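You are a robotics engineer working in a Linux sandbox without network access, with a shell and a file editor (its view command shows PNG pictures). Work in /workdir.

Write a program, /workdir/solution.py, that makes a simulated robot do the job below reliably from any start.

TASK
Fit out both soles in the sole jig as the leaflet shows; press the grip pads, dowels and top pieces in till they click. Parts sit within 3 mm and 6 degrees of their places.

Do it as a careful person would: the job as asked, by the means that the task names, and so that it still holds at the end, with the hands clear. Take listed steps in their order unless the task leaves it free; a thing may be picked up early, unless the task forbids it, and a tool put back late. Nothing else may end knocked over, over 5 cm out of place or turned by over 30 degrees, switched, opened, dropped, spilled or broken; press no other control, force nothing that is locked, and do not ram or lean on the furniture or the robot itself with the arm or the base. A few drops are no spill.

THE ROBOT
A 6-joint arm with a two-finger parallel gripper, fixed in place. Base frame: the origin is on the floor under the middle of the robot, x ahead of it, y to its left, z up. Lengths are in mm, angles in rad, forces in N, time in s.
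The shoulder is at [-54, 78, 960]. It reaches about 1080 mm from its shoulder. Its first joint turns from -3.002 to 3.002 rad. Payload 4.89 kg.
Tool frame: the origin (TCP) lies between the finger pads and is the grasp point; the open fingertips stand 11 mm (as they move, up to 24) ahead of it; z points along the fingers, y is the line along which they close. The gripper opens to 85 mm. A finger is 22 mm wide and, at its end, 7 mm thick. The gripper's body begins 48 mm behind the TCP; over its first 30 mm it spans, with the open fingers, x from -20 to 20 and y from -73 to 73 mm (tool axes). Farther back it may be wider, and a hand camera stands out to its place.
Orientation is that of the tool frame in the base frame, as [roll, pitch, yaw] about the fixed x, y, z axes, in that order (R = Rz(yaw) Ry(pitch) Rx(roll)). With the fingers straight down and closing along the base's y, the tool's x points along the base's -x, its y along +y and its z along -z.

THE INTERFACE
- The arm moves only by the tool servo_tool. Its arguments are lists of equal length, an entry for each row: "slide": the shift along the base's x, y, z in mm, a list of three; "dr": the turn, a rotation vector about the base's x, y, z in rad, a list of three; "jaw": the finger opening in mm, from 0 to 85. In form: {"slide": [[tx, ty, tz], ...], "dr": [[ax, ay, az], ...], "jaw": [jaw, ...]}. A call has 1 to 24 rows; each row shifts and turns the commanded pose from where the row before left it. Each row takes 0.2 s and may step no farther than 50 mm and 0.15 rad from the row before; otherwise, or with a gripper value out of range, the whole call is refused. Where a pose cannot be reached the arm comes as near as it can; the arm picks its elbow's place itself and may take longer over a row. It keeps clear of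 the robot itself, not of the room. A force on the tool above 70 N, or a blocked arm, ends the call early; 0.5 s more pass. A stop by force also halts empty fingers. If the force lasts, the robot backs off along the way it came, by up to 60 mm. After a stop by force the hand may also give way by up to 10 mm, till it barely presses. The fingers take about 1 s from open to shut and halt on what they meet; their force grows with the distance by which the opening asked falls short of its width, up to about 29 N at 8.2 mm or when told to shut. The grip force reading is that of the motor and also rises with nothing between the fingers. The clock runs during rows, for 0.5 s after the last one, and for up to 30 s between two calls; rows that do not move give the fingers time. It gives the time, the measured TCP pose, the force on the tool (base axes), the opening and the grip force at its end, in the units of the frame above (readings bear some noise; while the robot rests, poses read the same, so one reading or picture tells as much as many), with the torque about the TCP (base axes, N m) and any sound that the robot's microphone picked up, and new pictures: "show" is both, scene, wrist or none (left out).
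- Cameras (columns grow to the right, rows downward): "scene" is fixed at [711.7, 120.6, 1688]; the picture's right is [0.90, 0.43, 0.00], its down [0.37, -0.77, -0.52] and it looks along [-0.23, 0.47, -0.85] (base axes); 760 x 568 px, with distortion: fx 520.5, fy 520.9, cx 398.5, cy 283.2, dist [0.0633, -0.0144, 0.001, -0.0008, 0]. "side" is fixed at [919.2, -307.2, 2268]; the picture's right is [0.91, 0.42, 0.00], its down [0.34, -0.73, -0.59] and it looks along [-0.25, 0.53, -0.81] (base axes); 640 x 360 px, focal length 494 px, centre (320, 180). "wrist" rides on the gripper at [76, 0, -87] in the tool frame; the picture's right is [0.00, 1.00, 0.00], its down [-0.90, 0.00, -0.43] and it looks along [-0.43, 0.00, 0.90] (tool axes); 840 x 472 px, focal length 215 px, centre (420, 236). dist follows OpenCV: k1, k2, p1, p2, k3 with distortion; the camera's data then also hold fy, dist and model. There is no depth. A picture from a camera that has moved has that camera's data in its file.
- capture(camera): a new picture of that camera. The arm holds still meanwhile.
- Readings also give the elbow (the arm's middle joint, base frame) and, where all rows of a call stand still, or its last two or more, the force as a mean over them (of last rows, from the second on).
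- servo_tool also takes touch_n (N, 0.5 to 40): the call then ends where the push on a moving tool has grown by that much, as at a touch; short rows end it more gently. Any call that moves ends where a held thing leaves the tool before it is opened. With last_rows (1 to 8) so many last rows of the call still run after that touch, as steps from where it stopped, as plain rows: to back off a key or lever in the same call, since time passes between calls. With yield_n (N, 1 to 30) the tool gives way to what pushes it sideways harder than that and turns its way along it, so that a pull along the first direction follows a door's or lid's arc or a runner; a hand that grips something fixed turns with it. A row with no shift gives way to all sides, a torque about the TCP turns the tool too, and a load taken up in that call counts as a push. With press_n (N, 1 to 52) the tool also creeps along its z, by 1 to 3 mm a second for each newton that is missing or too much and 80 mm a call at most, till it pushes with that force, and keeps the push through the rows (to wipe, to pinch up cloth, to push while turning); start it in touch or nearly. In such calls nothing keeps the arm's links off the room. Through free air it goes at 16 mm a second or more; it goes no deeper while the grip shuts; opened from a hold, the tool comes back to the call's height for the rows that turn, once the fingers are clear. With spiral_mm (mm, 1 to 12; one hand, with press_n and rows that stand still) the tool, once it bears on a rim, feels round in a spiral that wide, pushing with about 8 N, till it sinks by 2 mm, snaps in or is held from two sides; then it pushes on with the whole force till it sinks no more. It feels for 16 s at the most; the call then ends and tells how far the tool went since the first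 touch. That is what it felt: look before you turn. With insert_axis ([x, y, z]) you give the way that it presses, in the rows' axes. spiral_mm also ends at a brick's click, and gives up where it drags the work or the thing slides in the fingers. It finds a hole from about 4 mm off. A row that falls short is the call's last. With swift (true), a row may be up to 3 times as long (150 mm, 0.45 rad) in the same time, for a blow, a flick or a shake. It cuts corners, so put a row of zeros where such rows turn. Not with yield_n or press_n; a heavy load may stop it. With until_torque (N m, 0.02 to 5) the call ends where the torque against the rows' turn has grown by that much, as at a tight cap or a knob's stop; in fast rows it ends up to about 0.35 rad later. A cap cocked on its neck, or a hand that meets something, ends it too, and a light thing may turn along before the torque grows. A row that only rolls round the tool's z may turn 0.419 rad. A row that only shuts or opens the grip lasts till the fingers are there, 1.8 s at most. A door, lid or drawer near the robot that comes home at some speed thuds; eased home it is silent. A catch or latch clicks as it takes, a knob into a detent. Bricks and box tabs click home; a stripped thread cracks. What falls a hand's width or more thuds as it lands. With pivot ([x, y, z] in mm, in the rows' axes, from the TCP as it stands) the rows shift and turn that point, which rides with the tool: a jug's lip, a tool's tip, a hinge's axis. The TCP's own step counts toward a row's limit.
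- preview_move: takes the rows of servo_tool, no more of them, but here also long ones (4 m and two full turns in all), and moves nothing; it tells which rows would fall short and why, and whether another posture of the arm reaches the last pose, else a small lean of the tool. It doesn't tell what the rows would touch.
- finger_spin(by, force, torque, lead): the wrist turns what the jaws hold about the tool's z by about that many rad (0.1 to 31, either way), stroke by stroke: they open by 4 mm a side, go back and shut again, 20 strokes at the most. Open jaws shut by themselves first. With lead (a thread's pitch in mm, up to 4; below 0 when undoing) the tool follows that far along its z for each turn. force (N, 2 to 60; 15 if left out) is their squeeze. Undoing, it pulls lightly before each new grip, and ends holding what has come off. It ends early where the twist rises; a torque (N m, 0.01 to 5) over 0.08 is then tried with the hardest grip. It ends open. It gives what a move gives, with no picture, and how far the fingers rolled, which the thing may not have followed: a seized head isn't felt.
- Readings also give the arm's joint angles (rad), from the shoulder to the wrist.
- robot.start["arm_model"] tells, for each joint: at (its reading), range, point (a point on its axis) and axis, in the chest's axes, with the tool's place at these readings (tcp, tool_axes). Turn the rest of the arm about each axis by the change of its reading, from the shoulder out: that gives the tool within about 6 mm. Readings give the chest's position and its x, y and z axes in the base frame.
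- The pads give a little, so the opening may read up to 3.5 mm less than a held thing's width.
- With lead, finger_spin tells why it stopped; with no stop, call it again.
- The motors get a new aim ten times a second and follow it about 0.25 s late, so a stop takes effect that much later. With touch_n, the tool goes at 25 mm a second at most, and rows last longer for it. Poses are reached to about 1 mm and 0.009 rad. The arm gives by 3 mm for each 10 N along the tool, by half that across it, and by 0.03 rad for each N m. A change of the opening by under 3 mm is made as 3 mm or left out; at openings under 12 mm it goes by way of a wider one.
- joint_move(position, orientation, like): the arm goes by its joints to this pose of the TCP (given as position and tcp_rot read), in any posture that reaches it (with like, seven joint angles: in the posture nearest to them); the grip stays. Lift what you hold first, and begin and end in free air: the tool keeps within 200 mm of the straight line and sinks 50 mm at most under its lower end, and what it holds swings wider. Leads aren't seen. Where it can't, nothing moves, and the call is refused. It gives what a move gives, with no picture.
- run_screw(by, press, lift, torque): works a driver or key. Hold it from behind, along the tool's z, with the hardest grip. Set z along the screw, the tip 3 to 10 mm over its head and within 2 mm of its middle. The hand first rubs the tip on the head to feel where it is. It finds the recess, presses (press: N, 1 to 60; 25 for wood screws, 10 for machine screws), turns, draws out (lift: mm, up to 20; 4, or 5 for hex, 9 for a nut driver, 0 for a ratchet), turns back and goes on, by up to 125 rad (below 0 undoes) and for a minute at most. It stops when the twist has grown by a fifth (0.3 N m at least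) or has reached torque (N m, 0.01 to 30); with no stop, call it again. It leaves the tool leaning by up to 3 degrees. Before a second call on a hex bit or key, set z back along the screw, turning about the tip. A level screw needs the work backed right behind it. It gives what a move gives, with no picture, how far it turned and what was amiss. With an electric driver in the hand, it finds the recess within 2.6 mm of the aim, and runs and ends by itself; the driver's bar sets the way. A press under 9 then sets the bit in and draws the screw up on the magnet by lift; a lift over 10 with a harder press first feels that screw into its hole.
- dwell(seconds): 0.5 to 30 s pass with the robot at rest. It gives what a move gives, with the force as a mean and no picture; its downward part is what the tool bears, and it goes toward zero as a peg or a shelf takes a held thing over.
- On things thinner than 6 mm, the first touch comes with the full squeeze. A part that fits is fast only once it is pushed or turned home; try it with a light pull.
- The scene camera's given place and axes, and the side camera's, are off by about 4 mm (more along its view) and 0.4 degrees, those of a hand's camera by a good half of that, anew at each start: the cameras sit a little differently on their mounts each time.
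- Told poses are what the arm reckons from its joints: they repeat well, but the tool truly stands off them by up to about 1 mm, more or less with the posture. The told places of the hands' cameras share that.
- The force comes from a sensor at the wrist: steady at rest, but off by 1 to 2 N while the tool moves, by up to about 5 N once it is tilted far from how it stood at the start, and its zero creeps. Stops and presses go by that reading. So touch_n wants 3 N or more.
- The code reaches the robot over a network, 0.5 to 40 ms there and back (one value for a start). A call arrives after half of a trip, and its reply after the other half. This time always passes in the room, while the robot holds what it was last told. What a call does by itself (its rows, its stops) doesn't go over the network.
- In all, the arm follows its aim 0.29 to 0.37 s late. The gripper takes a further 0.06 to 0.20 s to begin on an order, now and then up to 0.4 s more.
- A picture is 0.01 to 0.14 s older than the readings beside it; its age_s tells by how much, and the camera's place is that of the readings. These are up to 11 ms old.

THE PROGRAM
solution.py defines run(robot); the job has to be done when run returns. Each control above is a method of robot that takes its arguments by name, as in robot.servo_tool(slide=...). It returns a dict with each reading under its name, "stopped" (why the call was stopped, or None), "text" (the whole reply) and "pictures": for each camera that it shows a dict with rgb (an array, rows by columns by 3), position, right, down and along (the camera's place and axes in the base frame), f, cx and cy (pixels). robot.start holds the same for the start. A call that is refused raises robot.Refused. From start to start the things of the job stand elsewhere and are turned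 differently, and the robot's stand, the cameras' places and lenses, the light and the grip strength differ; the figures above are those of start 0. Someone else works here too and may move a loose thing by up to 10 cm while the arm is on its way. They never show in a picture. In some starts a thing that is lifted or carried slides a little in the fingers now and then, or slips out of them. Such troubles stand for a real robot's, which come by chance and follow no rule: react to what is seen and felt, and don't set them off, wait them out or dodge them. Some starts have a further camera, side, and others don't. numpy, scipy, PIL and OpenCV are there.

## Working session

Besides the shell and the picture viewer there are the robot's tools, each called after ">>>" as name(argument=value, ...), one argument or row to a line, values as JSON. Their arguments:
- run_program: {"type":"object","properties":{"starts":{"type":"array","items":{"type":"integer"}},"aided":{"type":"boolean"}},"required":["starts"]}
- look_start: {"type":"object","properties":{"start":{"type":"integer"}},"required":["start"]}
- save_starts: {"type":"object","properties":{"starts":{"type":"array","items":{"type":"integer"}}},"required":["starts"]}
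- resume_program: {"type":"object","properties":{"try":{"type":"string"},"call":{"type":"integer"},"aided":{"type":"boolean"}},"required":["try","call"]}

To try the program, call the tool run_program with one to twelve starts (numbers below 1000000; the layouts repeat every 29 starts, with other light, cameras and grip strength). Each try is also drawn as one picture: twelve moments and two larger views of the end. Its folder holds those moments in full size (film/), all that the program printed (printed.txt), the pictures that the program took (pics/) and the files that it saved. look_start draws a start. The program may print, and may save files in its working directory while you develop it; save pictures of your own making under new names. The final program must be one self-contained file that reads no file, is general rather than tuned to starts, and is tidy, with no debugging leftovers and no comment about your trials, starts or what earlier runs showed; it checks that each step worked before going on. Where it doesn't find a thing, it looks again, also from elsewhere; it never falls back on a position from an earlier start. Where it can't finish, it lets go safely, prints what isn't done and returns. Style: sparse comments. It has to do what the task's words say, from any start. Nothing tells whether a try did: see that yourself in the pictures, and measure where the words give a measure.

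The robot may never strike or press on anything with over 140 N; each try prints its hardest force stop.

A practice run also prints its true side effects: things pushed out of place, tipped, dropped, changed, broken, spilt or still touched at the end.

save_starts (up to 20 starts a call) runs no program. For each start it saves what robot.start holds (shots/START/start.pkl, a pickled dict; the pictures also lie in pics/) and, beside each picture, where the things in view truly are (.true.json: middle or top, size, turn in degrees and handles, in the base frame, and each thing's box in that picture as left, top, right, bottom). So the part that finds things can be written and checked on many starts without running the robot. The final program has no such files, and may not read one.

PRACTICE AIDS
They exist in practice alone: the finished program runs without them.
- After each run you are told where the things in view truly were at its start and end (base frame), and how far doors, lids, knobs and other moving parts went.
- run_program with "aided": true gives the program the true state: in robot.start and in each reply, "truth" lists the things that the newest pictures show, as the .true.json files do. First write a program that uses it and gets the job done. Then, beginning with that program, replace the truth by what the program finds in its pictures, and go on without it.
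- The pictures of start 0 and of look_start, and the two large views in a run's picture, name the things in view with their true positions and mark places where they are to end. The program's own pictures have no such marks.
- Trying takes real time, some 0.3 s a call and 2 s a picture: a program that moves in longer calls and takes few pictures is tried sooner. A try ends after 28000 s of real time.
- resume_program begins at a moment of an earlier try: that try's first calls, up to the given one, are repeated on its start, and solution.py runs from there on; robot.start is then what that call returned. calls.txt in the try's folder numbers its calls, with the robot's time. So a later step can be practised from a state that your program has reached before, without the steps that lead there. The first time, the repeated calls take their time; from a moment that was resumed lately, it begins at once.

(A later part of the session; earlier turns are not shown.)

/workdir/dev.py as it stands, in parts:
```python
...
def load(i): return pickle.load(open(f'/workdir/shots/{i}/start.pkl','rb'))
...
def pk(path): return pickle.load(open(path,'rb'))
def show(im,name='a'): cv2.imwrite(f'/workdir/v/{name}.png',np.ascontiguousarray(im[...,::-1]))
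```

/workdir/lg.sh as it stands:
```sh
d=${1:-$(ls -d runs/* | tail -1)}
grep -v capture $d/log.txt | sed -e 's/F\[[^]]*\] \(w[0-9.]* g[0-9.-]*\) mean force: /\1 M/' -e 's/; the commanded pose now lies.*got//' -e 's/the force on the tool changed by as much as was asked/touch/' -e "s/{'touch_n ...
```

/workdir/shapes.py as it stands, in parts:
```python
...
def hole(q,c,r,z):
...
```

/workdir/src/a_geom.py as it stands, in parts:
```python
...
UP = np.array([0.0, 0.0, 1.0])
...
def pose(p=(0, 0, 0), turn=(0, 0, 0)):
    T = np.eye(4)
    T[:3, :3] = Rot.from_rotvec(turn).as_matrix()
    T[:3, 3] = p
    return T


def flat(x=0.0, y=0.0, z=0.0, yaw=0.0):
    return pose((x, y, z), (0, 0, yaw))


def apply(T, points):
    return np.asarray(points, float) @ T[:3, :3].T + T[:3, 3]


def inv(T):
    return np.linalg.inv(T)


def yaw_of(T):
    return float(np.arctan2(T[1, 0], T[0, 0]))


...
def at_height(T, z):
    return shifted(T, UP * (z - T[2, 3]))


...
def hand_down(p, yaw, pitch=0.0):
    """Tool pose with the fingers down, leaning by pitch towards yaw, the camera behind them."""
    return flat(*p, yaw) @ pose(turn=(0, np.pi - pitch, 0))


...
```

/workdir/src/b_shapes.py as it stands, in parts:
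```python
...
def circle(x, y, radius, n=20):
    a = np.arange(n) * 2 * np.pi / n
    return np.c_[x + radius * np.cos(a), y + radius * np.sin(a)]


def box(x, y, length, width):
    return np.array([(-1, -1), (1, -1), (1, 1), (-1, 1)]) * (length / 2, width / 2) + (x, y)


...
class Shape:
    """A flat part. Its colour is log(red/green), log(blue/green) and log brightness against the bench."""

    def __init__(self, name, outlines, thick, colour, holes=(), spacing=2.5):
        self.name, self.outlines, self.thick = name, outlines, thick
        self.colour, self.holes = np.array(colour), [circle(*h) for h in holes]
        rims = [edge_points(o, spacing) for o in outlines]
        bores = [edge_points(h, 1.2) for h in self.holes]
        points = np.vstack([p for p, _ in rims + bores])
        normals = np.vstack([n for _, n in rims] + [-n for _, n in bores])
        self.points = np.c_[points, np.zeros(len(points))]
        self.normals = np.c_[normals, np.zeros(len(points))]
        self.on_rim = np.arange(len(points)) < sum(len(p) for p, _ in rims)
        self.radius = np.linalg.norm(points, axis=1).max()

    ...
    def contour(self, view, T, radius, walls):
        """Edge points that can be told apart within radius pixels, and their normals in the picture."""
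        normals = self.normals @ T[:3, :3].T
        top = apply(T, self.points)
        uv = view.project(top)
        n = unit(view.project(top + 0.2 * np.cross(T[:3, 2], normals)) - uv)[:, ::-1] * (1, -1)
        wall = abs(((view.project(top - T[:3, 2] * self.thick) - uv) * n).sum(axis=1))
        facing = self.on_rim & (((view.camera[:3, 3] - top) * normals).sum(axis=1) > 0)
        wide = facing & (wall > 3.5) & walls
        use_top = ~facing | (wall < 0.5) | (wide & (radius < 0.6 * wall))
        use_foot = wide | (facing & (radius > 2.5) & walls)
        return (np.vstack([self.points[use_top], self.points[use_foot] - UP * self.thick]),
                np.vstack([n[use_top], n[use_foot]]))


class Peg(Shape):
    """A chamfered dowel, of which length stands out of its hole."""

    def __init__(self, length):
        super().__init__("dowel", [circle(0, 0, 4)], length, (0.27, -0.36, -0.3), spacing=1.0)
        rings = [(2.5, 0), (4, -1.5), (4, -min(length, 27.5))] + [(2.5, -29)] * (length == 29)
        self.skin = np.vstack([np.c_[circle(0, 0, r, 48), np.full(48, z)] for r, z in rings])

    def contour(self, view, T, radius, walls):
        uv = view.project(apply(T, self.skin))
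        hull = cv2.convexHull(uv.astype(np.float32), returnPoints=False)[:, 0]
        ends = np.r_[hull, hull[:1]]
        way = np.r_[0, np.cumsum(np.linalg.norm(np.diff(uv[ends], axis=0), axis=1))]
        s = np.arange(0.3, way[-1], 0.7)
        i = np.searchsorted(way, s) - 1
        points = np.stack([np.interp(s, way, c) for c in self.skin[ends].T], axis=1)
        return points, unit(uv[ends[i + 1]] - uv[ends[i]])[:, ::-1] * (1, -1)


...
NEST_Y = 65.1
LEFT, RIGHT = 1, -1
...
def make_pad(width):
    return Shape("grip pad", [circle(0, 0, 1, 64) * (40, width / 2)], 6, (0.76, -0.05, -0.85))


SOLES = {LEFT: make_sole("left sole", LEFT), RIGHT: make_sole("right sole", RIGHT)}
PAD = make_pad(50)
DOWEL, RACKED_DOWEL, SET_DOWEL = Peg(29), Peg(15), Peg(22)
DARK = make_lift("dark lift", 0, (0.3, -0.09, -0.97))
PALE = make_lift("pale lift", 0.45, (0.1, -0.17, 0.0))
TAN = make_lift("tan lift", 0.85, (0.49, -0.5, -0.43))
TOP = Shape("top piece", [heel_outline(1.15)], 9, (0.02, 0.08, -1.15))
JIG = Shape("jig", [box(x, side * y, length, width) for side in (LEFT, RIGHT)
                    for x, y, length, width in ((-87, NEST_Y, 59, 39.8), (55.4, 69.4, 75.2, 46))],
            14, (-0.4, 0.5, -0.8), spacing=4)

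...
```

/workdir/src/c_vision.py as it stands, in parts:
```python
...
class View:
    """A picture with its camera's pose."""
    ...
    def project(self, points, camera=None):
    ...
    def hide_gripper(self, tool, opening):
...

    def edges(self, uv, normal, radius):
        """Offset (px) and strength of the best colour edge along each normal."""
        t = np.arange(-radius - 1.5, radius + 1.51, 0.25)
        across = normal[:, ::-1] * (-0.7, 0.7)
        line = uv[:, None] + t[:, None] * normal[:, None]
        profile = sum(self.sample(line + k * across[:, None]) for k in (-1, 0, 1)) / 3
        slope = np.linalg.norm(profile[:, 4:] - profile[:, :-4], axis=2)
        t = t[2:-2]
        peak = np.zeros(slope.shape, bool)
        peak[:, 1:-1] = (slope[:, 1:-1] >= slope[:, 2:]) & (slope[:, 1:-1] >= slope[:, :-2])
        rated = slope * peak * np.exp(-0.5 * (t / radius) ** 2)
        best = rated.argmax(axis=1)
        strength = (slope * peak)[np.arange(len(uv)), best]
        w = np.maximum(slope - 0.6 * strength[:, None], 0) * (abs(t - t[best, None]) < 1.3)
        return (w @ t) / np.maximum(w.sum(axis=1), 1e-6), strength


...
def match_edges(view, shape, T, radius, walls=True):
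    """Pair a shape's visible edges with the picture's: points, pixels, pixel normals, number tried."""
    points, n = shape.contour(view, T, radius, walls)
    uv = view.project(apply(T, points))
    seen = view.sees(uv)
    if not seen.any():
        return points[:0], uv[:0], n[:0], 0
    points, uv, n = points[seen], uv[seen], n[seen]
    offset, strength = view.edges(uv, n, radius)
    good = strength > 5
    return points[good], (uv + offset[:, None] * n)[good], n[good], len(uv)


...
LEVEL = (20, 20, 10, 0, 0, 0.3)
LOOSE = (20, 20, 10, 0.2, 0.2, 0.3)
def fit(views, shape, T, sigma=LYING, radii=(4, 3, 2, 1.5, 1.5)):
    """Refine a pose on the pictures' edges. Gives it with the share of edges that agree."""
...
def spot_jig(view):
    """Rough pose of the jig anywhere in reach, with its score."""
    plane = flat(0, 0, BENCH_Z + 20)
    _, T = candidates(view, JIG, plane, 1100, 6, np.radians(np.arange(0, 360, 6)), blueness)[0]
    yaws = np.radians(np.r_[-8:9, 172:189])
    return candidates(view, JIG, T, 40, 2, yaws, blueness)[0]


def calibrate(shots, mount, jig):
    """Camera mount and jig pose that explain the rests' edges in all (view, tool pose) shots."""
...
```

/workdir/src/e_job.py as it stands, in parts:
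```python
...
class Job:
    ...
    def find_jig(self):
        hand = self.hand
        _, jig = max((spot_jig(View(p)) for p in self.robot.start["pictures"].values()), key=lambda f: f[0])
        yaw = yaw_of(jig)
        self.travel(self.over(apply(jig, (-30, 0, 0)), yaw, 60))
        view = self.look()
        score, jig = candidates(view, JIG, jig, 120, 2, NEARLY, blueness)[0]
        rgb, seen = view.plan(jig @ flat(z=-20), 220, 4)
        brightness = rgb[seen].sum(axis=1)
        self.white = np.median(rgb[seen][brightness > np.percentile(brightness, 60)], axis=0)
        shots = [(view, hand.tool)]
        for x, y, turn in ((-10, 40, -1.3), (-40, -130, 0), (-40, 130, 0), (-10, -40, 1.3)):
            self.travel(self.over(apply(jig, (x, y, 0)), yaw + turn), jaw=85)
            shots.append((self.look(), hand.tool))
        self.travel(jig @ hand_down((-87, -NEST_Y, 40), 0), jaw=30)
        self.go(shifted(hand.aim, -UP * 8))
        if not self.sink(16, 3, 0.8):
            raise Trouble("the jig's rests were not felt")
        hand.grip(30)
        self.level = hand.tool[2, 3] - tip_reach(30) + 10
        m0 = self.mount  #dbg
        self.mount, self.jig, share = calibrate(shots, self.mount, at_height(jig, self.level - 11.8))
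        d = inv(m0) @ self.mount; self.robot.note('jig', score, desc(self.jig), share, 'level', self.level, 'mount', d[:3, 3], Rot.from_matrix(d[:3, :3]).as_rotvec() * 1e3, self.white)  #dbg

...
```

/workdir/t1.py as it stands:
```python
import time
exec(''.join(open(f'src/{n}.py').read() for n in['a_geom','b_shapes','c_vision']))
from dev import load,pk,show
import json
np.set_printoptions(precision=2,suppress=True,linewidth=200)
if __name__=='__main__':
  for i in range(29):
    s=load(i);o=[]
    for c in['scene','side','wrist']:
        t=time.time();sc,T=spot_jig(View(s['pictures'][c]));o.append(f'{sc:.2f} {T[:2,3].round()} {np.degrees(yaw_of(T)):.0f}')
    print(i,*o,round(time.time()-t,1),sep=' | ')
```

```bash
cd /workdir; sh lg.sh | tail -12 | cut -c1-200; ls runs/010_start0/pics | tail -6; python3 -c "
import cv2,numpy as np,glob
f=sorted(glob.glob('runs/010_start0/pics/*.png'))
a=cv2.imread(f[-1]);b=cv2.imread(f[-2])
cv2.imwrite('v/a.png',np.hstack([cv2.resize(a[150:450,280:600],None,fx=2,fy=2,interpolation=cv2.INTER_CUBIC),cv2.resize(b[40:340,230:610],None,fx=2,fy=2,interpolation=cv2.INTER_CUBIC)]))"
```

```text
268 t395.1 2r [0.4, 1.5, 0.0] j72.0  -> [710.5, 382.3, 795.8] F[-0.3, 0.0, 0.4] w72.1 g0.0 
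269 t396.2 2r [-0.1, 0.4, 0.0] j72.0  -> [710.0, 383.1, 795.9] F[-0.6, -0.1, 0.1] w72.1 g0.0 
270 t397.3 2r [0.3, -0.2, 0.0] j72.0  -> [710.0, 383.1, 795.9] F[-0.1, -0.1, 0.3] w72.1 g0.1 
271 t398.7 3r [0.0, 0.0, -12.8] j72.0 T6} -> [709.9, 383.3, 782.8] F[-0.4, 0.4, 0.2] w72.1 g0.0 
272 t399.8 2r [0.0, 0.0, 0.0] j72.0  -> [710.0, 383.3, 782.9] w72.1 g0.0 M[-0.28, 0.2, 0.1]
273 t402.2 2r [0.0, 0.0, 0.0] j0.0  -> [710.0, 383.3, 783.2] w56.0 g28.2 M[-0.28, 0.16, 0.26]
274 t406.1 15r [-317.6, 298.6, 69.6] j0.0  -> [392.1, 680.9, 852.7] w56.0 g28.2 M[-0.6, 0.51, 0.01]
   # held [-0.26, 0.71, -0.59] yaw 0.42 tilt [-0.31, 0.67] 0.98
   # sole [-0.53, -0.39, 0.0] yaw -0.23 tilt [0.0, 0.0] 0.5
276 t407.5 3r [36.6, -55.1, -22.5] j0.0  -> [429.4, 626.0, 830.1] F[-0.6, 0.0, 0.4] w56.0 g28.7 
277 t408.4 3r [0.0, 0.0, -6.0] j0.0  -> [429.3, 626.0, 824.1] w33.2 g1.2 M[-0.67, 0.28, 0.43] / stopped in row 3: the held thing left the tool; the commanded pose is now the measured one
   # TROUBLE the arm met something
306_wrist.json
306_wrist.png
315_wrist.json
315_wrist.png
318_scene.json
318_scene.png
```

View /workdir/v/a.png

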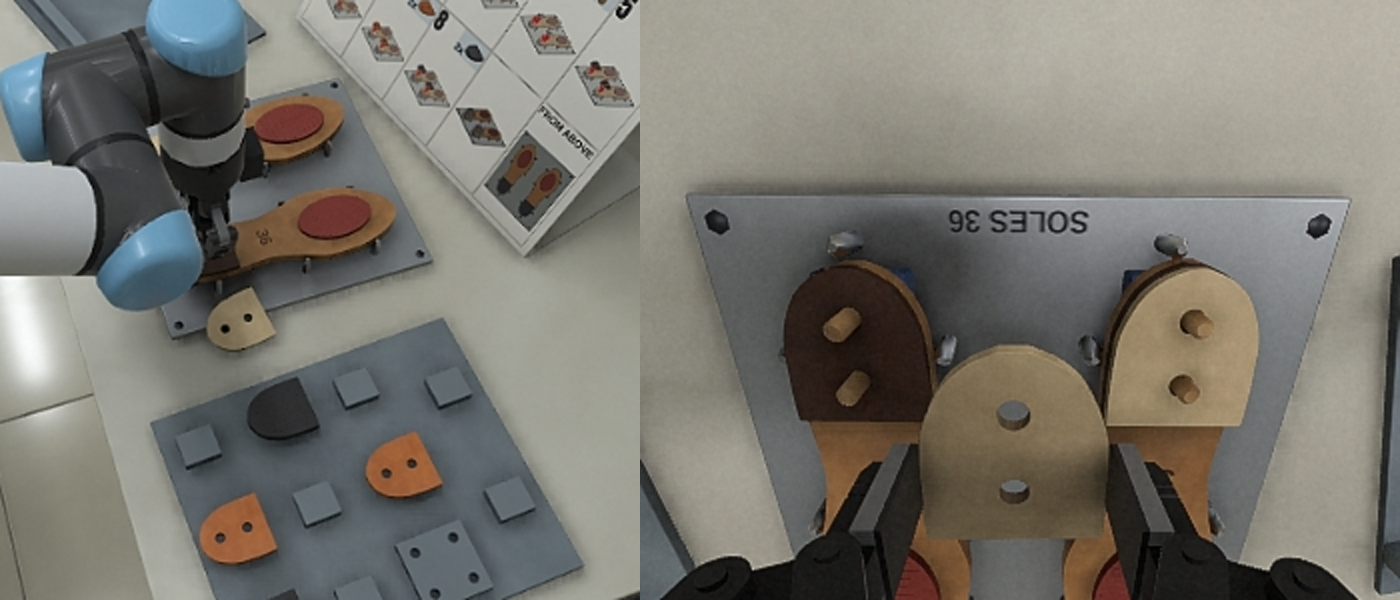

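```bash
cd /workdir; cat > off.py <<'E'
from t1 import *
import glob
def desc(T): return f'{T[:3,3].round(2).tolist()} yaw {np.degrees(yaw_of(T)):.2f} tilt {np.degrees(T[:3,2][:2]).round(2).tolist()}'
def toolof(r):
    T=pose(r['position']);T[:3,:3]=Rot.from_euler('xyz',r['tcp_rot']).as_matrix();return T
def shots(d):
    rec,start=pk(d+'/rec.pkl')[:2];files=sorted(glob.glob(d+'/pics/*_wrist.png'),key=lambda f:int(f.split('/')[-1].split('_')[0]))
    caps=[];last=start
    for n,(name,k,r) in enumerate(rec,1):
        if name=='capture':
            if k['camera']=='wrist': caps.append((n,r['pictures']['wrist'],last))
        else: last=r
    files=files[len(files)-len(caps):];out=[]
    for f,(n,p,r) in zip(files,caps):
        out.append(dict(n=n,f=f,p=p,tool=toolof(r),w=r['gripper_width']))
    return out
def view(s,mount):
    p=dict(s['p']);p['rgb']=cv2.imread(s['f'])[...,::-1];v=View(p,s['tool']@mount);v.hide_gripper(s['tool'],s['w']);return v
def nominal(d):
    i=int(d.split('start')[-1]);s=load(i%29);return inv(toolof(s))@View(s['pictures']['wrist']).camera
def over(v,shape,T,r=1.5,k=6,half=30,walls=True):
    c=v.project(apply(T,(0,0,-shape.thick/2))[None])[0].round().astype(int)-half
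    im=cv2.warpAffine(v.image*(.6+.4*v.clear[...,None]),np.array([[k,0,-k*c[0]],[0,k,-k*c[1]]],float),(2*half*k,2*half*k),flags=cv2.INTER_CUBIC)
    im=np.clip(im*1.3,0,255).astype(np.uint8).copy()
    P,uv,n,_=match_edges(v,shape,T,r,walls)
    for a in v.project(apply(T,shape.contour(v,T,r,walls)[0])): cv2.circle(im,tuple(((a-c)*k).round().astype(int).tolist()),1,(0,255,0),-1)
    for a in uv: cv2.circle(im,tuple(((a-c)*k).round().astype(int).tolist()),1,(255,0,255),-1)
    return im
E
cat > q.py <<'E'
from off import *
for d,z in(('runs/009_start0',760.4),('runs/010_start0',760.4)):
  S=shots(d)[:5];M0=nominal(d)
  for J0 in(flat(442.7,732.7,z,np.radians(45)),flat(441,734,z,np.radians(46)),flat(444,731,z,np.radians(44))):
    sh=[(view(s,M0),s['tool']) for s in S]
    M,J,q=calibrate(sh,M0,J0)
    for it in range(2):
        D=inv(M0)@M;print(desc(J),round(q,2),D[:3,3],Rot.from_matrix(D[:3,:3]).as_rotvec()*1e3)
        M,J,q=calibrate(sh,M,J)
  for v,t in sh:
    v.camera=t@M;T,q=fit([v],JIG,J,LOOSE,(1.5,1.5));print('   ',desc(inv(J)@T),q)
E
python3 q.py
```

```text
[442.73, 732.64, 760.4] yaw 44.88 tilt [0.0, 0.0] 0.99 [ 1.87 -0.94 -0.18] [-2.77 -1.5   0.47]
[442.73, 732.64, 760.4] yaw 44.88 tilt [0.0, 0.0] 0.99 [ 1.87 -0.94 -0.18] [-2.78 -1.51  0.47]
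[442.73, 732.64, 760.4] yaw 44.88 tilt [0.0, 0.0] 0.99 [ 1.87 -0.94 -0.18] [-2.77 -1.51  0.48]
[442.73, 732.64, 760.4] yaw 44.88 tilt [0.0, 0.0] 0.99 [ 1.87 -0.94 -0.18] [-2.78 -1.51  0.48]
[442.73, 732.64, 760.4] yaw 44.88 tilt [0.0, 0.0] 0.99 [ 1.87 -0.94 -0.18] [-2.78 -1.5   0.47]
[442.73, 732.64, 760.4] yaw 44.88 tilt [0.0, 0.0] 0.99 [ 1.87 -0.94 -0.18] [-2.78 -1.5   0.47]
    [0.34, -0.22, -0.69] yaw -0.05 tilt [0.13, -0.25] 1.0
    [-0.22, 0.0, 0.0] yaw 0.01 tilt [0.09, 0.07] 0.7582938388625592
    [1.3, 1.85, -1.8] yaw 0.28 tilt [0.06, -0.59] 0.7853881278538812
    [0.97, -1.28, -1.65] yaw -0.09 tilt [0.0, 0.57] 0.8387096774193549
    [-0.52, 0.12, 0.38] yaw 0.09 tilt [-0.21, -0.1] 0.75
[442.69, 732.71, 760.4] yaw 45.18 tilt [0.0, 0.0] 0.92 [ 1.39 -0.7  -0.17] [-1.68  2.18 -3.37]
[442.69, 732.71, 760.4] yaw 45.18 tilt [0.0, 0.0] 0.92 [ 1.39 -0.7  -0.17] [-1.68  2.18 -3.38]
[442.69, 732.71, 760.4] yaw 45.18 tilt [0.0, 0.0] 0.92 [ 1.39 -0.7  -0.17] [-1.69  2.17 -3.38]
[442.69, 732.71, 760.4] yaw 45.18 tilt [0.0, 0.0] 0.92 [ 1.39 -0.7  -0.17] [-1.7   2.15 -3.38]
[442.69, 732.71, 760.4] yaw 45.18 tilt [0.0, 0.0] 0.92 [ 1.39 -0.7  -0.17] [-1.7   2.16 -3.38]
[442.69, 732.71, 760.4] yaw 45.18 tilt [0.0, 0.0] 0.92 [ 1.39 -0.7  -0.17] [-1.68  2.18 -3.38]
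    [0.2, -0.31, -0.5] yaw -0.07 tilt [0.07, -0.3] 0.9908256880733946
    [-0.33, -0.05, 0.05] yaw 0.00 tilt [-0.05, -0.02] 0.7547169811320755
    [0.69, 1.64, -1.06] yaw 0.18 tilt [0.13, -0.54] 0.7899543378995434
    [1.36, -1.42, -1.75] yaw -0.20 tilt [0.11, 0.6] 0.8379629629629629
    [-0.47, 0.19, 0.45] yaw 0.09 tilt [-0.06, -0.03] 0.782608695652174
```

```bash
cd /workdir; cat > q.py <<'E'
from off import *
rows=[]
for d in('runs/009_start0','runs/010_start0'):
  S=shots(d)[:5];M0=nominal(d);print([s['tool'][:3,3] for s in S]);print([ (inv(s['tool'])@View({**s['p'],'rgb':np.zeros((9,9,3))}).camera)[:3,3] for s in S],M0[:3,3])
  sh=[(view(s,M0),s['tool']) for s in S]
  M,J,q=calibrate(sh,M0,flat(442.7,732.7,760.4,np.radians(45)))
  row=[]
  for i,loc in((2,(-87,-65,0)),(2,(-87,65,0)),(3,(55,69,0)),(1,(-87,65,0))):
    v,t=sh[i];v.camera=t@M
    B=Shape('b',[box(0,0,*((59,39.8) if loc[0]<0 else (75.2,46)))],14,(1,1,1),spacing=4)
    row.append(over(v,B,J@flat(loc[0],np.sign(loc[1])*(65.1 if loc[0]<0 else 69.4)),k=4,half=48,walls=False))
  rows.append(np.hstack(row))
show(np.vstack(rows))
E
python3 q.py
```

```text
[array([475.4, 760.9, 909.6]), array([473.6, 716. , 850.3]), array([560.6, 665. , 850.5]), array([376.2, 849.3, 849.7]), array([427.7, 763.3, 850.4])]
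[array([ 75.21,  -0.15, -86.05]), array([ 75.4 ,   0.63, -86.15]), array([ 75.02,   0.  , -86.2 ]), array([ 74.81,  -0.04, -86.4 ]), array([ 75.6 ,  -0.82, -85.95])] [ 75.4    0.31 -86.1 ]
[array([475.8, 761.1, 909.6]), array([473.5, 716.4, 850.3]), array([560.6, 665.5, 849.7]), array([376.7, 848.9, 849.3]), array([427.7, 763. , 850.4])]
[array([ 75.21,  -0.29, -86.05]), array([ 75.39,   0.73, -86.2 ]), array([ 75.05,  -0.02, -86.15]), array([ 74.93,  -0.28, -86.38]), array([ 75.53,  -0.75, -85.95])] [ 75.4    0.31 -86.1 ]
```

View /workdir/v/a.png

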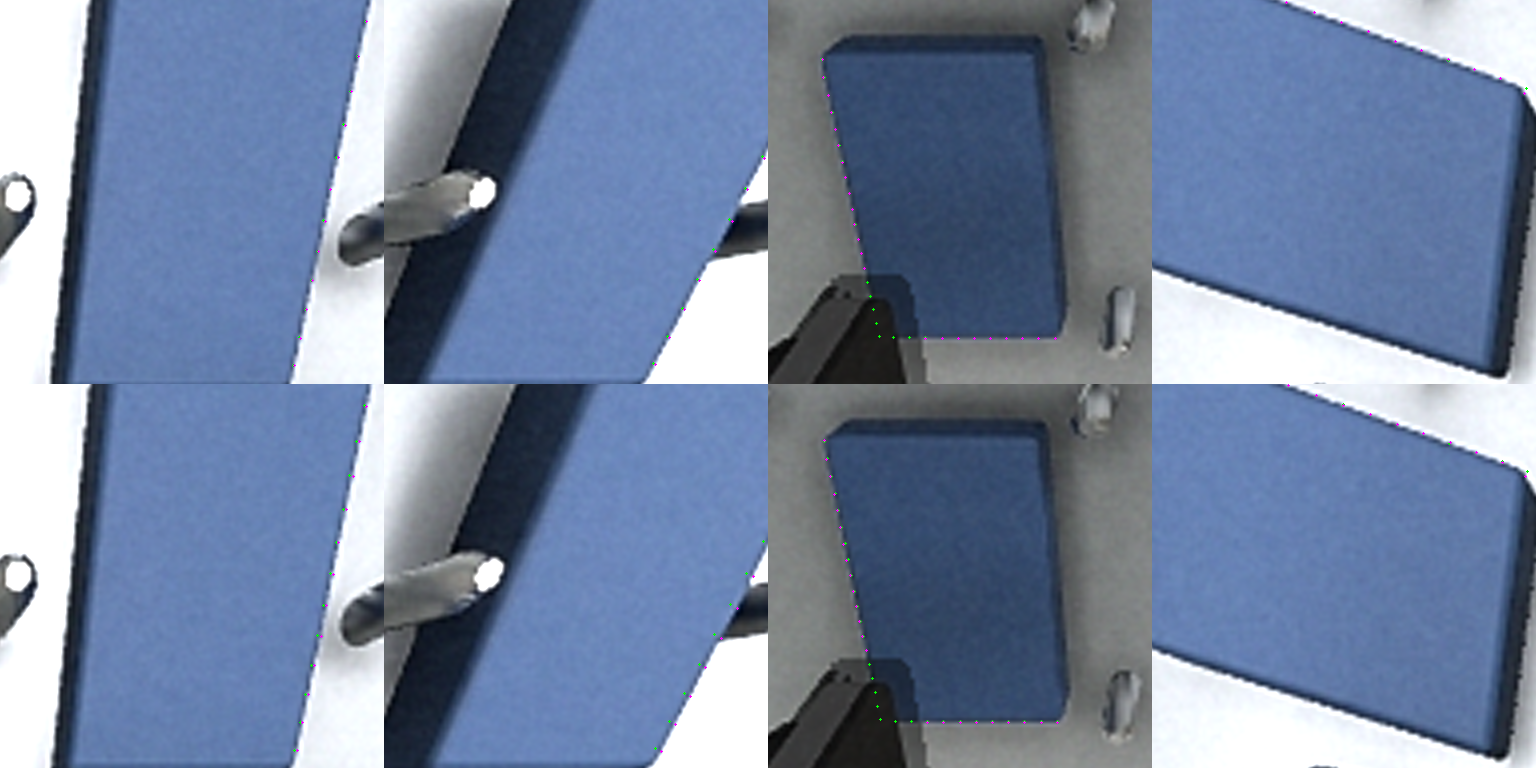

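```bash
cd /workdir; cat > q.py <<'E'
from off import *
for d in('runs/009_start0','runs/010_start0'):
  S=shots(d);M0=nominal(d)
  for s in S[:16]:
    C=View({**s['p'],'rgb':np.zeros((9,9,3))}).camera
    E=C@inv(s['tool']@M0)
    t=s['tool'];h=np.degrees(np.arctan2(-t[0,1],t[1,1]))
    print(s['n'],t[:3,3],'h %.2f'%h,'lean',t[:2,2]*1e3,'| dpos',C[:3,3]-(t@M0)[:3,3],'drot',Rot.from_matrix(E[:3,:3]).as_rotvec()*1e3,s['p']['age_s'])
print(S[0]['p'])
E
python3 q.py
```

```text
2 [475.4 760.9 909.6] h 45.01 lean [ 3.95 -1.13] | dpos [ 0.46 -0.19 -0.05] drot [-1.52 -0.87 -0.38] 0.112
4 [473.6 716.  850.3] h -29.48 lean [ 2.03 -0.47] | dpos [0.16 0.28 0.05] drot [-0.21 -0.25 -0.02] 0.097
6 [560.6 665.  850.5] h 45.01 lean [-3.96  3.95] | dpos [0.48 0.05 0.1 ] drot [-2.35 -0.44 -0.82] 0.11
8 [376.2 849.3 849.7] h 45.01 lean [-1.83  1.83] | dpos [0.66 0.17 0.3 ] drot [-3.29 -1.57 -0.63] 0.112
10 [427.7 763.3 850.4] h 119.61 lean [-0.4  -2.53] | dpos [ 1.08  0.39 -0.15] drot [-1.39 -1.05 -0.13] 0.104
16 [245.2 870.3 940.4] h 44.72 lean [-1.12  1.13] | dpos [ 0.49  0.04 -0.  ] drot [-1.47 -1.46 -0.5 ] 0.109
18 [157.4 903.4 850.1] h 44.72 lean [-1.12  1.13] | dpos [ 0.59 -0.16 -0.  ] drot [-1.41 -1.27 -0.58] 0.121
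20 [119.9 917.7 799.1] h 62.38 lean [17.68 41.52] | dpos [ 0.42 -0.13 -0.02] drot [-0.73 -0.45  0.23] 0.12
29 [375.  757.  816.3] h 44.71 lean [38.75 33.32] | dpos [ 0.55 -0.26  0.16] drot [-0.71 -0.23  0.01] 0.091
36 [413.5 792.3 850.3] h 44.38 lean [-1.03 -3.24] | dpos [ 0.91  0.14 -0.23] drot [-2.15 -0.13  1.53] 0.104
38 [157.  903.7 850.1] h 44.50 lean [-1.74 -3.94] | dpos [ 0.85 -0.01 -0.3 ] drot [-1.42 -1.26 -0.27] 0.093
40 [267.3 883.7 850.2] h 44.50 lean [-1.74 -3.94] | dpos [ 0.25  0.09 -0.  ] drot [-1.46 -0.98 -0.64] 0.092
42 [225.4 864.3 799.3] h 63.17 lean [-0.38 -4.29] | dpos [ 0.97  0.18 -0.  ] drot [-1.29 -0.14  1.19] 0.111
48 [467.3 666.  817.3] h 44.21 lean [-8.19 -8.79] | dpos [ 0.65 -0.31  0.  ] drot [-0.03 -0.01  0.61] 0.117
55 [504.7 699.7 850.6] h 45.07 lean [-8.06 -7.5 ] | dpos [ 0.67  0.01 -0.02] drot [-2.01 -1.61  1.42] 0.106
57 [709.5 557.7 940.7] h 45.07 lean [-8.06 -7.5 ] | dpos [ 0.57 -0.39 -0.02] drot [-1.53 -1.2   1.16] 0.092
2 [475.8 761.1 909.6] h 45.01 lean [ 3.95 -1.13] | dpos [ 0.56 -0.29 -0.05] drot [-1.46  0.11  0.31] 0.099
4 [473.5 716.4 850.3] h -29.31 lean [0.29 0.52] | dpos [0.22 0.36 0.1 ] drot [-0.77 -0.18  0.03] 0.094
6 [560.6 665.5 849.7] h 44.78 lean [-5.36  2.56] | dpos [0.47 0.01 0.05] drot [-2.5  -0.88  0.27] 0.106
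8 [376.7 848.9 849.3] h 45.18 lean [-2.53 -1.71] | dpos [ 0.74 -0.08  0.27] drot [-1.78 -0.67  0.76] 0.108
10 [427.7 763.  850.4] h 119.73 lean [-2.37  0.95] | dpos [ 0.98  0.41 -0.15] drot [-1.96 -1.27 -0.52] 0.11
16 [191.7 872.4 959.9] h 45.18 lean [ 0.29 -0.29] | dpos [ 0.69 -0.06 -0.  ] drot [-0.34 -0.76 -0.3 ] 0.112
18 [156.3 903.9 850. ] h 45.18 lean [ 3.98 -6.77] | dpos [ 0.61 -0.21  0.15] drot [-1.2  -0.55 -0.27] 0.091
20 [263.6 884.7 849.9] h 45.13 lean [ 3.26 -6.07] | dpos [0.6  0.09 0.15] drot [-2.22 -0.99  0.59] 0.12
22 [225.5 863.9 799.3] h 62.83 lean [ 4.04 -6.57] | dpos [ 0.55  0.17 -0.2 ] drot [-2.31 -1.44 -1.23] 0.119
29 [375.5 757.4 816.8] h 44.67 lean [-0.34 -9.61] | dpos [ 0.81 -0.04  0.08] drot [-1.83 -0.99  0.62] 0.118
39 [412.7 791.5 850. ] h 45.18 lean [-2.39 -7.5 ] | dpos [ 0.56  0.02 -0.02] drot [-1.28 -1.42  0.75] 0.116
41 [156.1 903.2 849.3] h 45.18 lean [ 0.44 -7.49] | dpos [ 1.   -0.08  0.33] drot [-1.16  0.52  1.13] 0.122
43 [119.5 917.5 799.4] h 63.12 lean [18.03 41.3 ] | dpos [ 0.59 -0.1  -0.22] drot [-1.88 -1.6   0.09] 0.121
50 [467.8 665.3 817.3] h 45.18 lean [31.42 30.78] | dpos [ 0.42 -0.13 -0.  ] drot [-1.54 -0.64  0.75] 0.109
58 [505.1 699.9 849.8] h 45.18 lean [-4.65 -2.42] | dpos [ 0.76 -0.04  0.02] drot [-1.53 -0.98  0.86] 0.101
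60 [640.2 488.6 960.4] h 45.18 lean [-4.65 -2.42] | dpos [ 0.36 -0.24 -0.08] drot [-1.21 -0.54  0.69] 0.096
{'position': array([422.5, 707.8, 995.5]), 'right': array([-0.71,  0.71, -0.01]), 'down': array([0.64, 0.64, 0.43]), 'along': array([ 0.31,  0.3 , -0.9 ]), 'f': 215.3, 'cx': 420.0, 'cy': 236.0, 'age_s': 0.099}
```

```bash
cd /workdir; python3 - <<'E'
p='src/b_shapes.py';s=open(p).read()
s=s.replace('''    def __init__(self, name, outlines, thick, colour, holes=(), spacing=2.5):
        self.name, self.outlines, self.thick = name, outlines, thick
''','''    def __init__(self, name, outlines, thick, colour, holes=(), spacing=2.5, bevel=0.0):
        self.name, self.outlines, self.thick, self.bevel = name, outlines, thick, bevel
''')
s=s.replace('''        facing = self.on_rim & (((view.camera[:3, 3] - top) * normals).sum(axis=1) > 0)
''','''        ray = top - view.camera[:3, 3]
        slant = np.arctan2((ray * normals).sum(axis=1), -ray @ T[:3, 2])[:, None]
        facing = self.on_rim & (slant[:, 0] < 0)
        inset = self.bevel * self.on_rim[:, None] * (self.normals * (1 - np.cos(slant)) + UP * (1 - abs(np.sin(slant))))
''')
s=s.replace("np.vstack([self.points[use_top], self.points[use_foot] - UP * self.thick])","np.vstack([(self.points - inset)[use_top], self.points[use_foot] - UP * self.thick])")
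open(p,'w').write(s)
E
cat > q.py <<'E'
from off import *
for bev,dl,dw in((1.8,0,0),(2,.5,.2),(1.2,0,0),(2,0,0),(2.5,.4,.4)):
 JIG.__init__("jig", [box(x, side * y, length+dl, width+dw) for side in (LEFT, RIGHT) for x, y, length, width in ((-87, NEST_Y, 59, 39.8), (55.4, 69.4, 75.2, 46))],14, (-0.4, 0.5, -0.8), spacing=4,bevel=bev)
 print(bev,dl,dw)
 for d in('runs/009_start0','runs/010_start0'):
  S=shots(d)[:5];M0=nominal(d);sh=[(view(s,M0),s['tool']) for s in S]
  M,J,q=calibrate(sh,M0,flat(442.7,732.7,762.2,np.radians(45)))
  D=inv(M0)@M;print(desc(J),round(q,2),D[:3,3],Rot.from_matrix(D[:3,:3]).as_rotvec()*1e3)
  o=[]
  for v,t in sh:
    v.camera=t@M;T,q=fit([v],JIG,J,LEVEL,(1.5,1.5));P,uv,n,_=match_edges(v,JIG,T,1.5,False);r=((v.project(apply(T,P))-uv)*n).sum(1);o.append(f'{(inv(J)@T)[:3,3]} {np.median(abs(r)):.2f}')
  print('   ',*o)
E
python3 q.py
```

```text
1.8 0 0
[442.75, 732.67, 762.2] yaw 44.86 tilt [0.0, 0.0] 1.0 [ 2.05 -0.43 -0.64] [-1.92 -2.28  0.66]
    [ 0.24 -0.06 -0.35] 0.15 [-0.18 -0.03  0.01] 0.17 [ 0.76  1.   -0.67] 0.30 [ 0.29 -0.39 -0.34] 0.18 [-0.26  0.13  0.32] 0.18
[442.71, 732.73, 762.2] yaw 45.11 tilt [0.0, 0.0] 0.99 [ 1.87 -0.4  -0.56] [-1.57  0.04 -3.1 ]
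    [ 0.18 -0.16 -0.36] 0.13 [-0.12  0.   -0.09] 0.12 [ 0.31  0.95 -0.43] 0.13 [ 0.49 -0.33 -0.16] 0.21 [-0.35  0.16  0.27] 0.18
2 0.5 0.2
[442.71, 732.63, 762.2] yaw 44.86 tilt [0.0, 0.0] 0.95 [ 2.06 -0.53 -0.74] [-2.44 -2.24  0.67]
    [ 0.42 -0.04 -0.48] 0.18 [-0.32 -0.05  0.11] 0.18 [ 1.08  1.14 -0.67] 0.42 [ 0.61 -0.52 -0.42] 0.38 [-0.48  0.18  0.52] 0.19
[442.67, 732.71, 762.2] yaw 45.14 tilt [0.0, 0.0] 0.95 [ 1.77 -0.37 -0.7 ] [-1.6   0.7  -3.21]
    [ 0.28 -0.12 -0.44] 0.18 [-0.26 -0.03  0.08] 0.12 [ 0.53  0.99 -0.21] 0.32 [ 0.9  -0.46 -0.23] 0.25 [-0.59  0.19  0.5 ] 0.14
1.2 0 0
[442.74, 732.66, 762.2] yaw 44.86 tilt [0.0, 0.0] 1.0 [ 2.01 -0.35 -1.01] [-2.2  -2.13  0.63]
    [ 0.25 -0.06 -0.45] 0.14 [-0.21 -0.04 -0.01] 0.17 [ 0.75  1.02 -0.56] 0.39 [ 0.34 -0.42 -0.35] 0.23 [-0.31  0.15  0.38] 0.19
[442.7, 732.72, 762.2] yaw 45.13 tilt [0.0, 0.0] 0.98 [ 1.76 -0.26 -0.96] [-1.65  0.52 -3.16]
    [ 0.18 -0.16 -0.42] 0.14 [-0.17 -0.01 -0.07] 0.10 [ 0.24  0.9  -0.2 ] 0.22 [ 0.58 -0.39 -0.18] 0.25 [-0.38  0.18  0.34] 0.16
2 0 0
[442.75, 732.67, 762.2] yaw 44.86 tilt [0.0, 0.0] 1.0 [ 2.06 -0.46 -0.52] [-1.84 -2.34  0.7 ]
    [ 0.24 -0.06 -0.31] 0.14 [-0.16 -0.03  0.01] 0.17 [ 0.77  0.99 -0.72] 0.24 [ 0.27 -0.38 -0.34] 0.16 [-0.24  0.12  0.3 ] 0.17
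[442.71, 732.73, 762.2] yaw 45.11 tilt [0.0, 0.0] 0.99 [ 1.89 -0.45 -0.44] [-1.58 -0.06 -3.08]
    [ 0.18 -0.17 -0.33] 0.13 [-0.1   0.01 -0.09] 0.13 [ 0.32  0.97 -0.5 ] 0.13 [ 0.47 -0.34 -0.19] 0.21 [-0.33  0.15  0.24] 0.17
2.5 0.4 0.4
[442.71, 732.66, 762.2] yaw 44.86 tilt [0.0, 0.0] 0.98 [ 2.05 -0.58 -0.52] [-2.03 -2.27  0.76]
    [ 0.24 -0.06 -0.45] 0.14 [-0.26 -0.06  0.08] 0.14 [ 1.    1.23 -0.84] 0.38 [ 0.51 -0.63 -0.54] 0.25 [-0.39  0.18  0.55] 0.20
[442.68, 732.71, 762.2] yaw 45.13 tilt [0.0, 0.0] 0.96 [ 1.77 -0.43 -0.45] [-1.19  0.42 -2.92]
    [ 0.15 -0.15 -0.42] 0.13 [-0.2  -0.04  0.01] 0.11 [ 0.54  1.1  -0.43] 0.27 [ 0.78 -0.57 -0.35] 0.24 [-0.47  0.2   0.5 ] 0.22
```

```bash
cd /workdir; sed -i 's/14, (-0.4, 0.5, -0.8), spacing=4)/14, (-0.4, 0.5, -0.8), spacing=4, bevel=2)/' src/b_shapes.py; sed -i 's/self.level - 11.8/self.level - 10/' src/e_job.py; sed -i 's/flat(0, 0, BENCH_Z + 20)/flat(0, 0, BENCH_Z + 22)/' src/c_vision.py
cat >> off.py <<'E'
import re
def notes(d):
    out=[];n=0
    for l in open(d+'/log.txt'):
        if l.startswith('   #'): out.append((n,l[5:].strip()))
        else: n=int(l.split()[0])
    return out
def parse(l):
    m=re.search(r'\[([-\d.]+), ([-\d.]+), ([-\d.]+)\] yaw ([-\d.]+)',l);x,y,z,a=map(float,m.groups());return flat(x,y,z,np.radians(a))
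def setup(d):
    S=shots(d);M0=nominal(d);l=[l for n,l in notes(d) if l.startswith('jig')][0];lev=float(re.search(r'level ([\d.]+)',l).group(1))
    M,J,q=calibrate([(view(s,M0),s['tool']) for s in S[:5]],M0,at_height(parse(l),lev-10))
    white=np.array(re.findall(r'\[([^\]]*)\]',l)[-1].split(),float)
    return {s['n']:s for s in S},M,J,white
E
cat > q.py <<'E'
from off import *
d='runs/010_start0';S,M,J,white=setup(d);N=notes(d);ims=[]
byname={s.name:s for s in[*SOLES.values(),PAD,DARK,PALE,TAN,TOP,RACKED_DOWEL]}
for (n,l),(n2,l2) in zip(N,N[1:]):
    if l.startswith('inspect') and l2.startswith('pregrasp'):
        sh=[s for k,s in byname.items() if k in l][0];T=parse(l);a,b=view(S[n],M),view(S[n2],M)
        if sh is RACKED_DOWEL:
            ims.append(np.vstack([over(a,sh,T,k=8,half=16),over(b,sh,T,k=8,half=16)]));continue
        o=[]
        for sh.bevel in(0,.5,1,1.5):
            T2,q=fit([a,b],sh,T,LEVEL);Ta,qa=fit([a],sh,T2,LEVEL,(1.5,1.5));Tb,qb=fit([b],sh,T2,LEVEL,(1.5,1.5));o.append(f'{T2[2,3]:.2f} {Ta[2,3]:.2f} {Tb[2,3]:.2f} q{q:.2f}')
        print(sh.name,*o,sep=' | ')
show(np.hstack(ims))
E
python3 q.py
```

```text
left sole | 771.95 771.71 772.27 q0.99 | 772.25 771.96 772.48 q0.99 | 772.50 772.21 772.71 q0.98 | 772.75 772.50 773.05 q0.97
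right sole | 772.20 771.85 772.35 q0.99 | 772.43 772.20 772.57 q1.00 | 772.69 772.58 772.90 q1.00 | 773.06 772.96 773.28 q0.98
grip pad | 765.62 765.66 765.82 q0.97 | 765.98 766.08 766.22 q0.98 | 766.33 766.50 766.63 q0.99 | 766.68 766.92 767.09 q1.00
grip pad | 765.69 765.72 765.80 q0.97 | 766.05 766.12 766.19 q0.97 | 766.42 766.52 766.58 q0.97 | 766.77 766.93 766.99 q0.97
dark lift | 765.85 766.33 766.11 q0.98 | 766.10 766.77 766.52 q0.97 | 766.38 767.20 766.94 q0.95 | 766.68 767.62 767.40 q0.91
dark lift | 766.26 766.34 766.34 q0.97 | 766.52 766.77 766.74 q0.97 | 766.82 767.17 767.16 q0.96 | 767.17 767.61 767.60 q0.92
pale lift | 766.39 766.11 766.39 q1.00 | 766.62 766.54 766.82 q1.00 | 766.89 766.97 767.28 q1.00 | 767.22 767.41 767.78 q0.97
pale lift | 766.31 766.19 766.52 q1.00 | 766.55 766.62 766.94 q0.99 | 766.82 767.05 767.39 q0.99 | 767.14 767.49 767.87 q0.94
```

View /workdir/v/a.png

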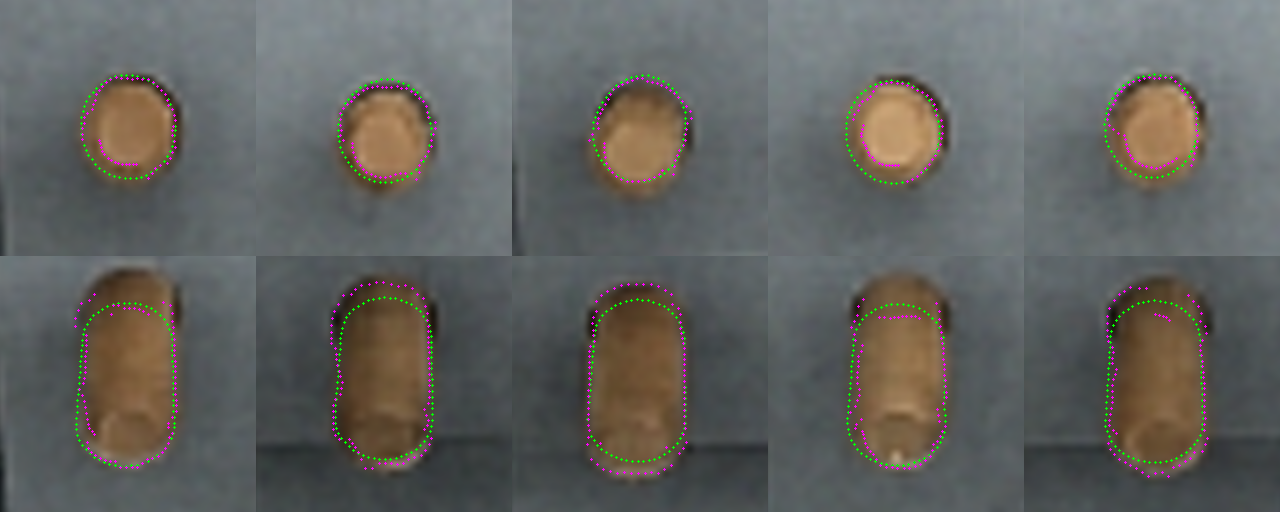

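```bash
cd /workdir; python3 - <<'E'
p='src/b_shapes.py';s=open(p).read()
s=s.replace('''against the bench."""

''','''against the bench."""

    channels = np.eye(3)

''')
s=s.replace('''stands out of its hole."""

''','''stands out of its hole. Only its hue makes edges."""

    channels = np.array([[1.0], [0.0], [-1.0]])

''')
s=s.replace("6, (0.76, -0.05, -0.85))","6, (0.76, -0.05, -0.85), bevel=0.7)")
open(p,'w').write(s)
p='src/c_vision.py';s=open(p).read()
s=s.replace("def edges(self, uv, normal, radius):","def edges(self, uv, normal, radius, channels):")
s=s.replace("for k in (-1, 0, 1)) / 3\n","for k in (-1, 0, 1)) @ channels / 3\n")
s=s.replace("view.edges(uv, n, radius)","view.edges(uv, n, radius, shape.channels)")
open(p,'w').write(s)
E
cat > q.py <<'E'
from off import *
d='runs/010_start0';S,M,J,white=setup(d);N=notes(d);ims=[]
for k,((n,l),(n2,l2)) in enumerate(zip(N,N[1:])):
    if l.startswith('inspect dowel') and l2.startswith('pregrasp'):
        T=parse(l);a,b=view(S[n],M),view(S[n2],M)
        for L in(17,19,21):
            sh=Peg(L);Ta,qa=fit([a],sh,T,(20,20,0,0,0,0));Tb,qb=fit([b],sh,T,(20,20,0,0,0,0));T2,q=fit([a,b],sh,Ta,(20,20,5,.05,.05,0))
            print(L,Ta[:2,3],round(qa,2),(inv(Ta)@Tb)[:2,3],round(qb,2),desc(T2),round(q,2))
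            if L==19: im=[over(a,sh,Ta,k=8,half=16),over(b,sh,Tb,k=8,half=16)];T19=Ta
        if N[k+2][1].startswith('held'):
            s=S[N[k+2][0]];c=view(s,M);H=s['tool']@hand_down((0,0,0),0)@flat(0,0,-12.8)
            H=s['tool']@inv(hand_down((0,0,12.8),0));H2,q=fit([c],DOWEL,H,(3,3,3,0,0,0));print('  held',desc(inv(H)@H2),q);im.append(over(c,DOWEL,H2,k=6,half=21)[:252,:252]);im[-1]=np.pad(im[-1],((2,2),(2,2),(0,0)))
        else: im.append(im[0]*0)
        ims.append(np.vstack(im))
show(np.hstack(ims))
E
python3 q.py
```

```text
17 [762.85 412.61] 1.0 [-0.84  0.22] 0.79 [762.84, 412.65, 776.01] yaw 45.18 tilt [0.44, -0.31] 0.88
19 [762.85 412.61] 1.0 [-1.05  0.23] 0.99 [762.89, 412.72, 775.92] yaw 45.19 tilt [1.37, 0.75] 0.97
21 [762.85 412.62] 1.0 [-0.64  0.23] 1.0 [762.82, 412.65, 776.03] yaw 45.18 tilt [0.06, -0.69] 1.0
  held [2.18, 0.49, -1.42] yaw -0.00 tilt [0.0, 0.0] 1.0
17 [759.99 465.94] 1.0 [-0.33  0.06] 0.78 [759.9, 465.94, 777.18] yaw 45.18 tilt [-0.53, -0.38] 0.89
19 [759.99 465.95] 1.0 [-0.49  0.06] 0.88 [759.97, 465.97, 776.29] yaw 45.18 tilt [-0.16, -0.16] 0.91
21 [759.99 465.95] 1.0 [0.2  0.05] 1.0 [759.88, 465.93, 777.36] yaw 45.18 tilt [-0.74, -0.65] 1.0
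17 [788.01 440.37] 1.0 [-1.51  0.05] 0.79 [787.99, 440.5, 777.35] yaw 45.18 tilt [0.08, 0.81] 0.88
19 [788.06 440.39] 1.0 [-0.39  0.06] 0.92 [788.07, 440.57, 776.93] yaw 45.18 tilt [0.17, 0.99] 1.0
21 [788.12 440.4 ] 1.0 [0.22 0.08] 1.0 [787.86, 440.39, 777.64] yaw 45.18 tilt [-0.99, -0.11] 1.0
  held [3.61, 0.07, -3.14] yaw 0.00 tilt [0.0, 0.0] 0.8928571428571429
17 [734.35 437.9 ] 1.0 [-0.79 -0.03] 0.7 [734.37, 437.94, 776.24] yaw 45.18 tilt [0.81, 1.31] 0.83
19 [734.35 437.9 ] 1.0 [-0.71 -0.04] 0.91 [734.35, 437.93, 776.21] yaw 45.18 tilt [0.23, 0.79] 0.94
21 [734.34 437.9 ] 1.0 [ 0.02 -0.06] 1.0 [734.33, 437.9, 776.89] yaw 45.18 tilt [-0.87, -0.38] 1.0
  held [3.46, -0.02, -4.15] yaw 0.00 tilt [-0.0, 0.0] 0.7777777777777778
17 [759.85 466.01] 1.0 [ 0.17 -0.05] 0.8 [759.91, 466.06, 777.36] yaw 45.18 tilt [0.3, 0.65] 0.88
19 [759.86 466.01] 1.0 [-0.   -0.04] 0.91 [759.95, 466.08, 777.2] yaw 45.18 tilt [0.41, 0.72] 0.97
21 [759.87 466.01] 1.0 [ 0.3  -0.03] 1.0 [759.84, 465.99, 777.65] yaw 45.18 tilt [-0.24, -0.14] 1.0
  held [3.58, 0.28, -3.92] yaw 0.00 tilt [-0.0, -0.0] 1.0
```

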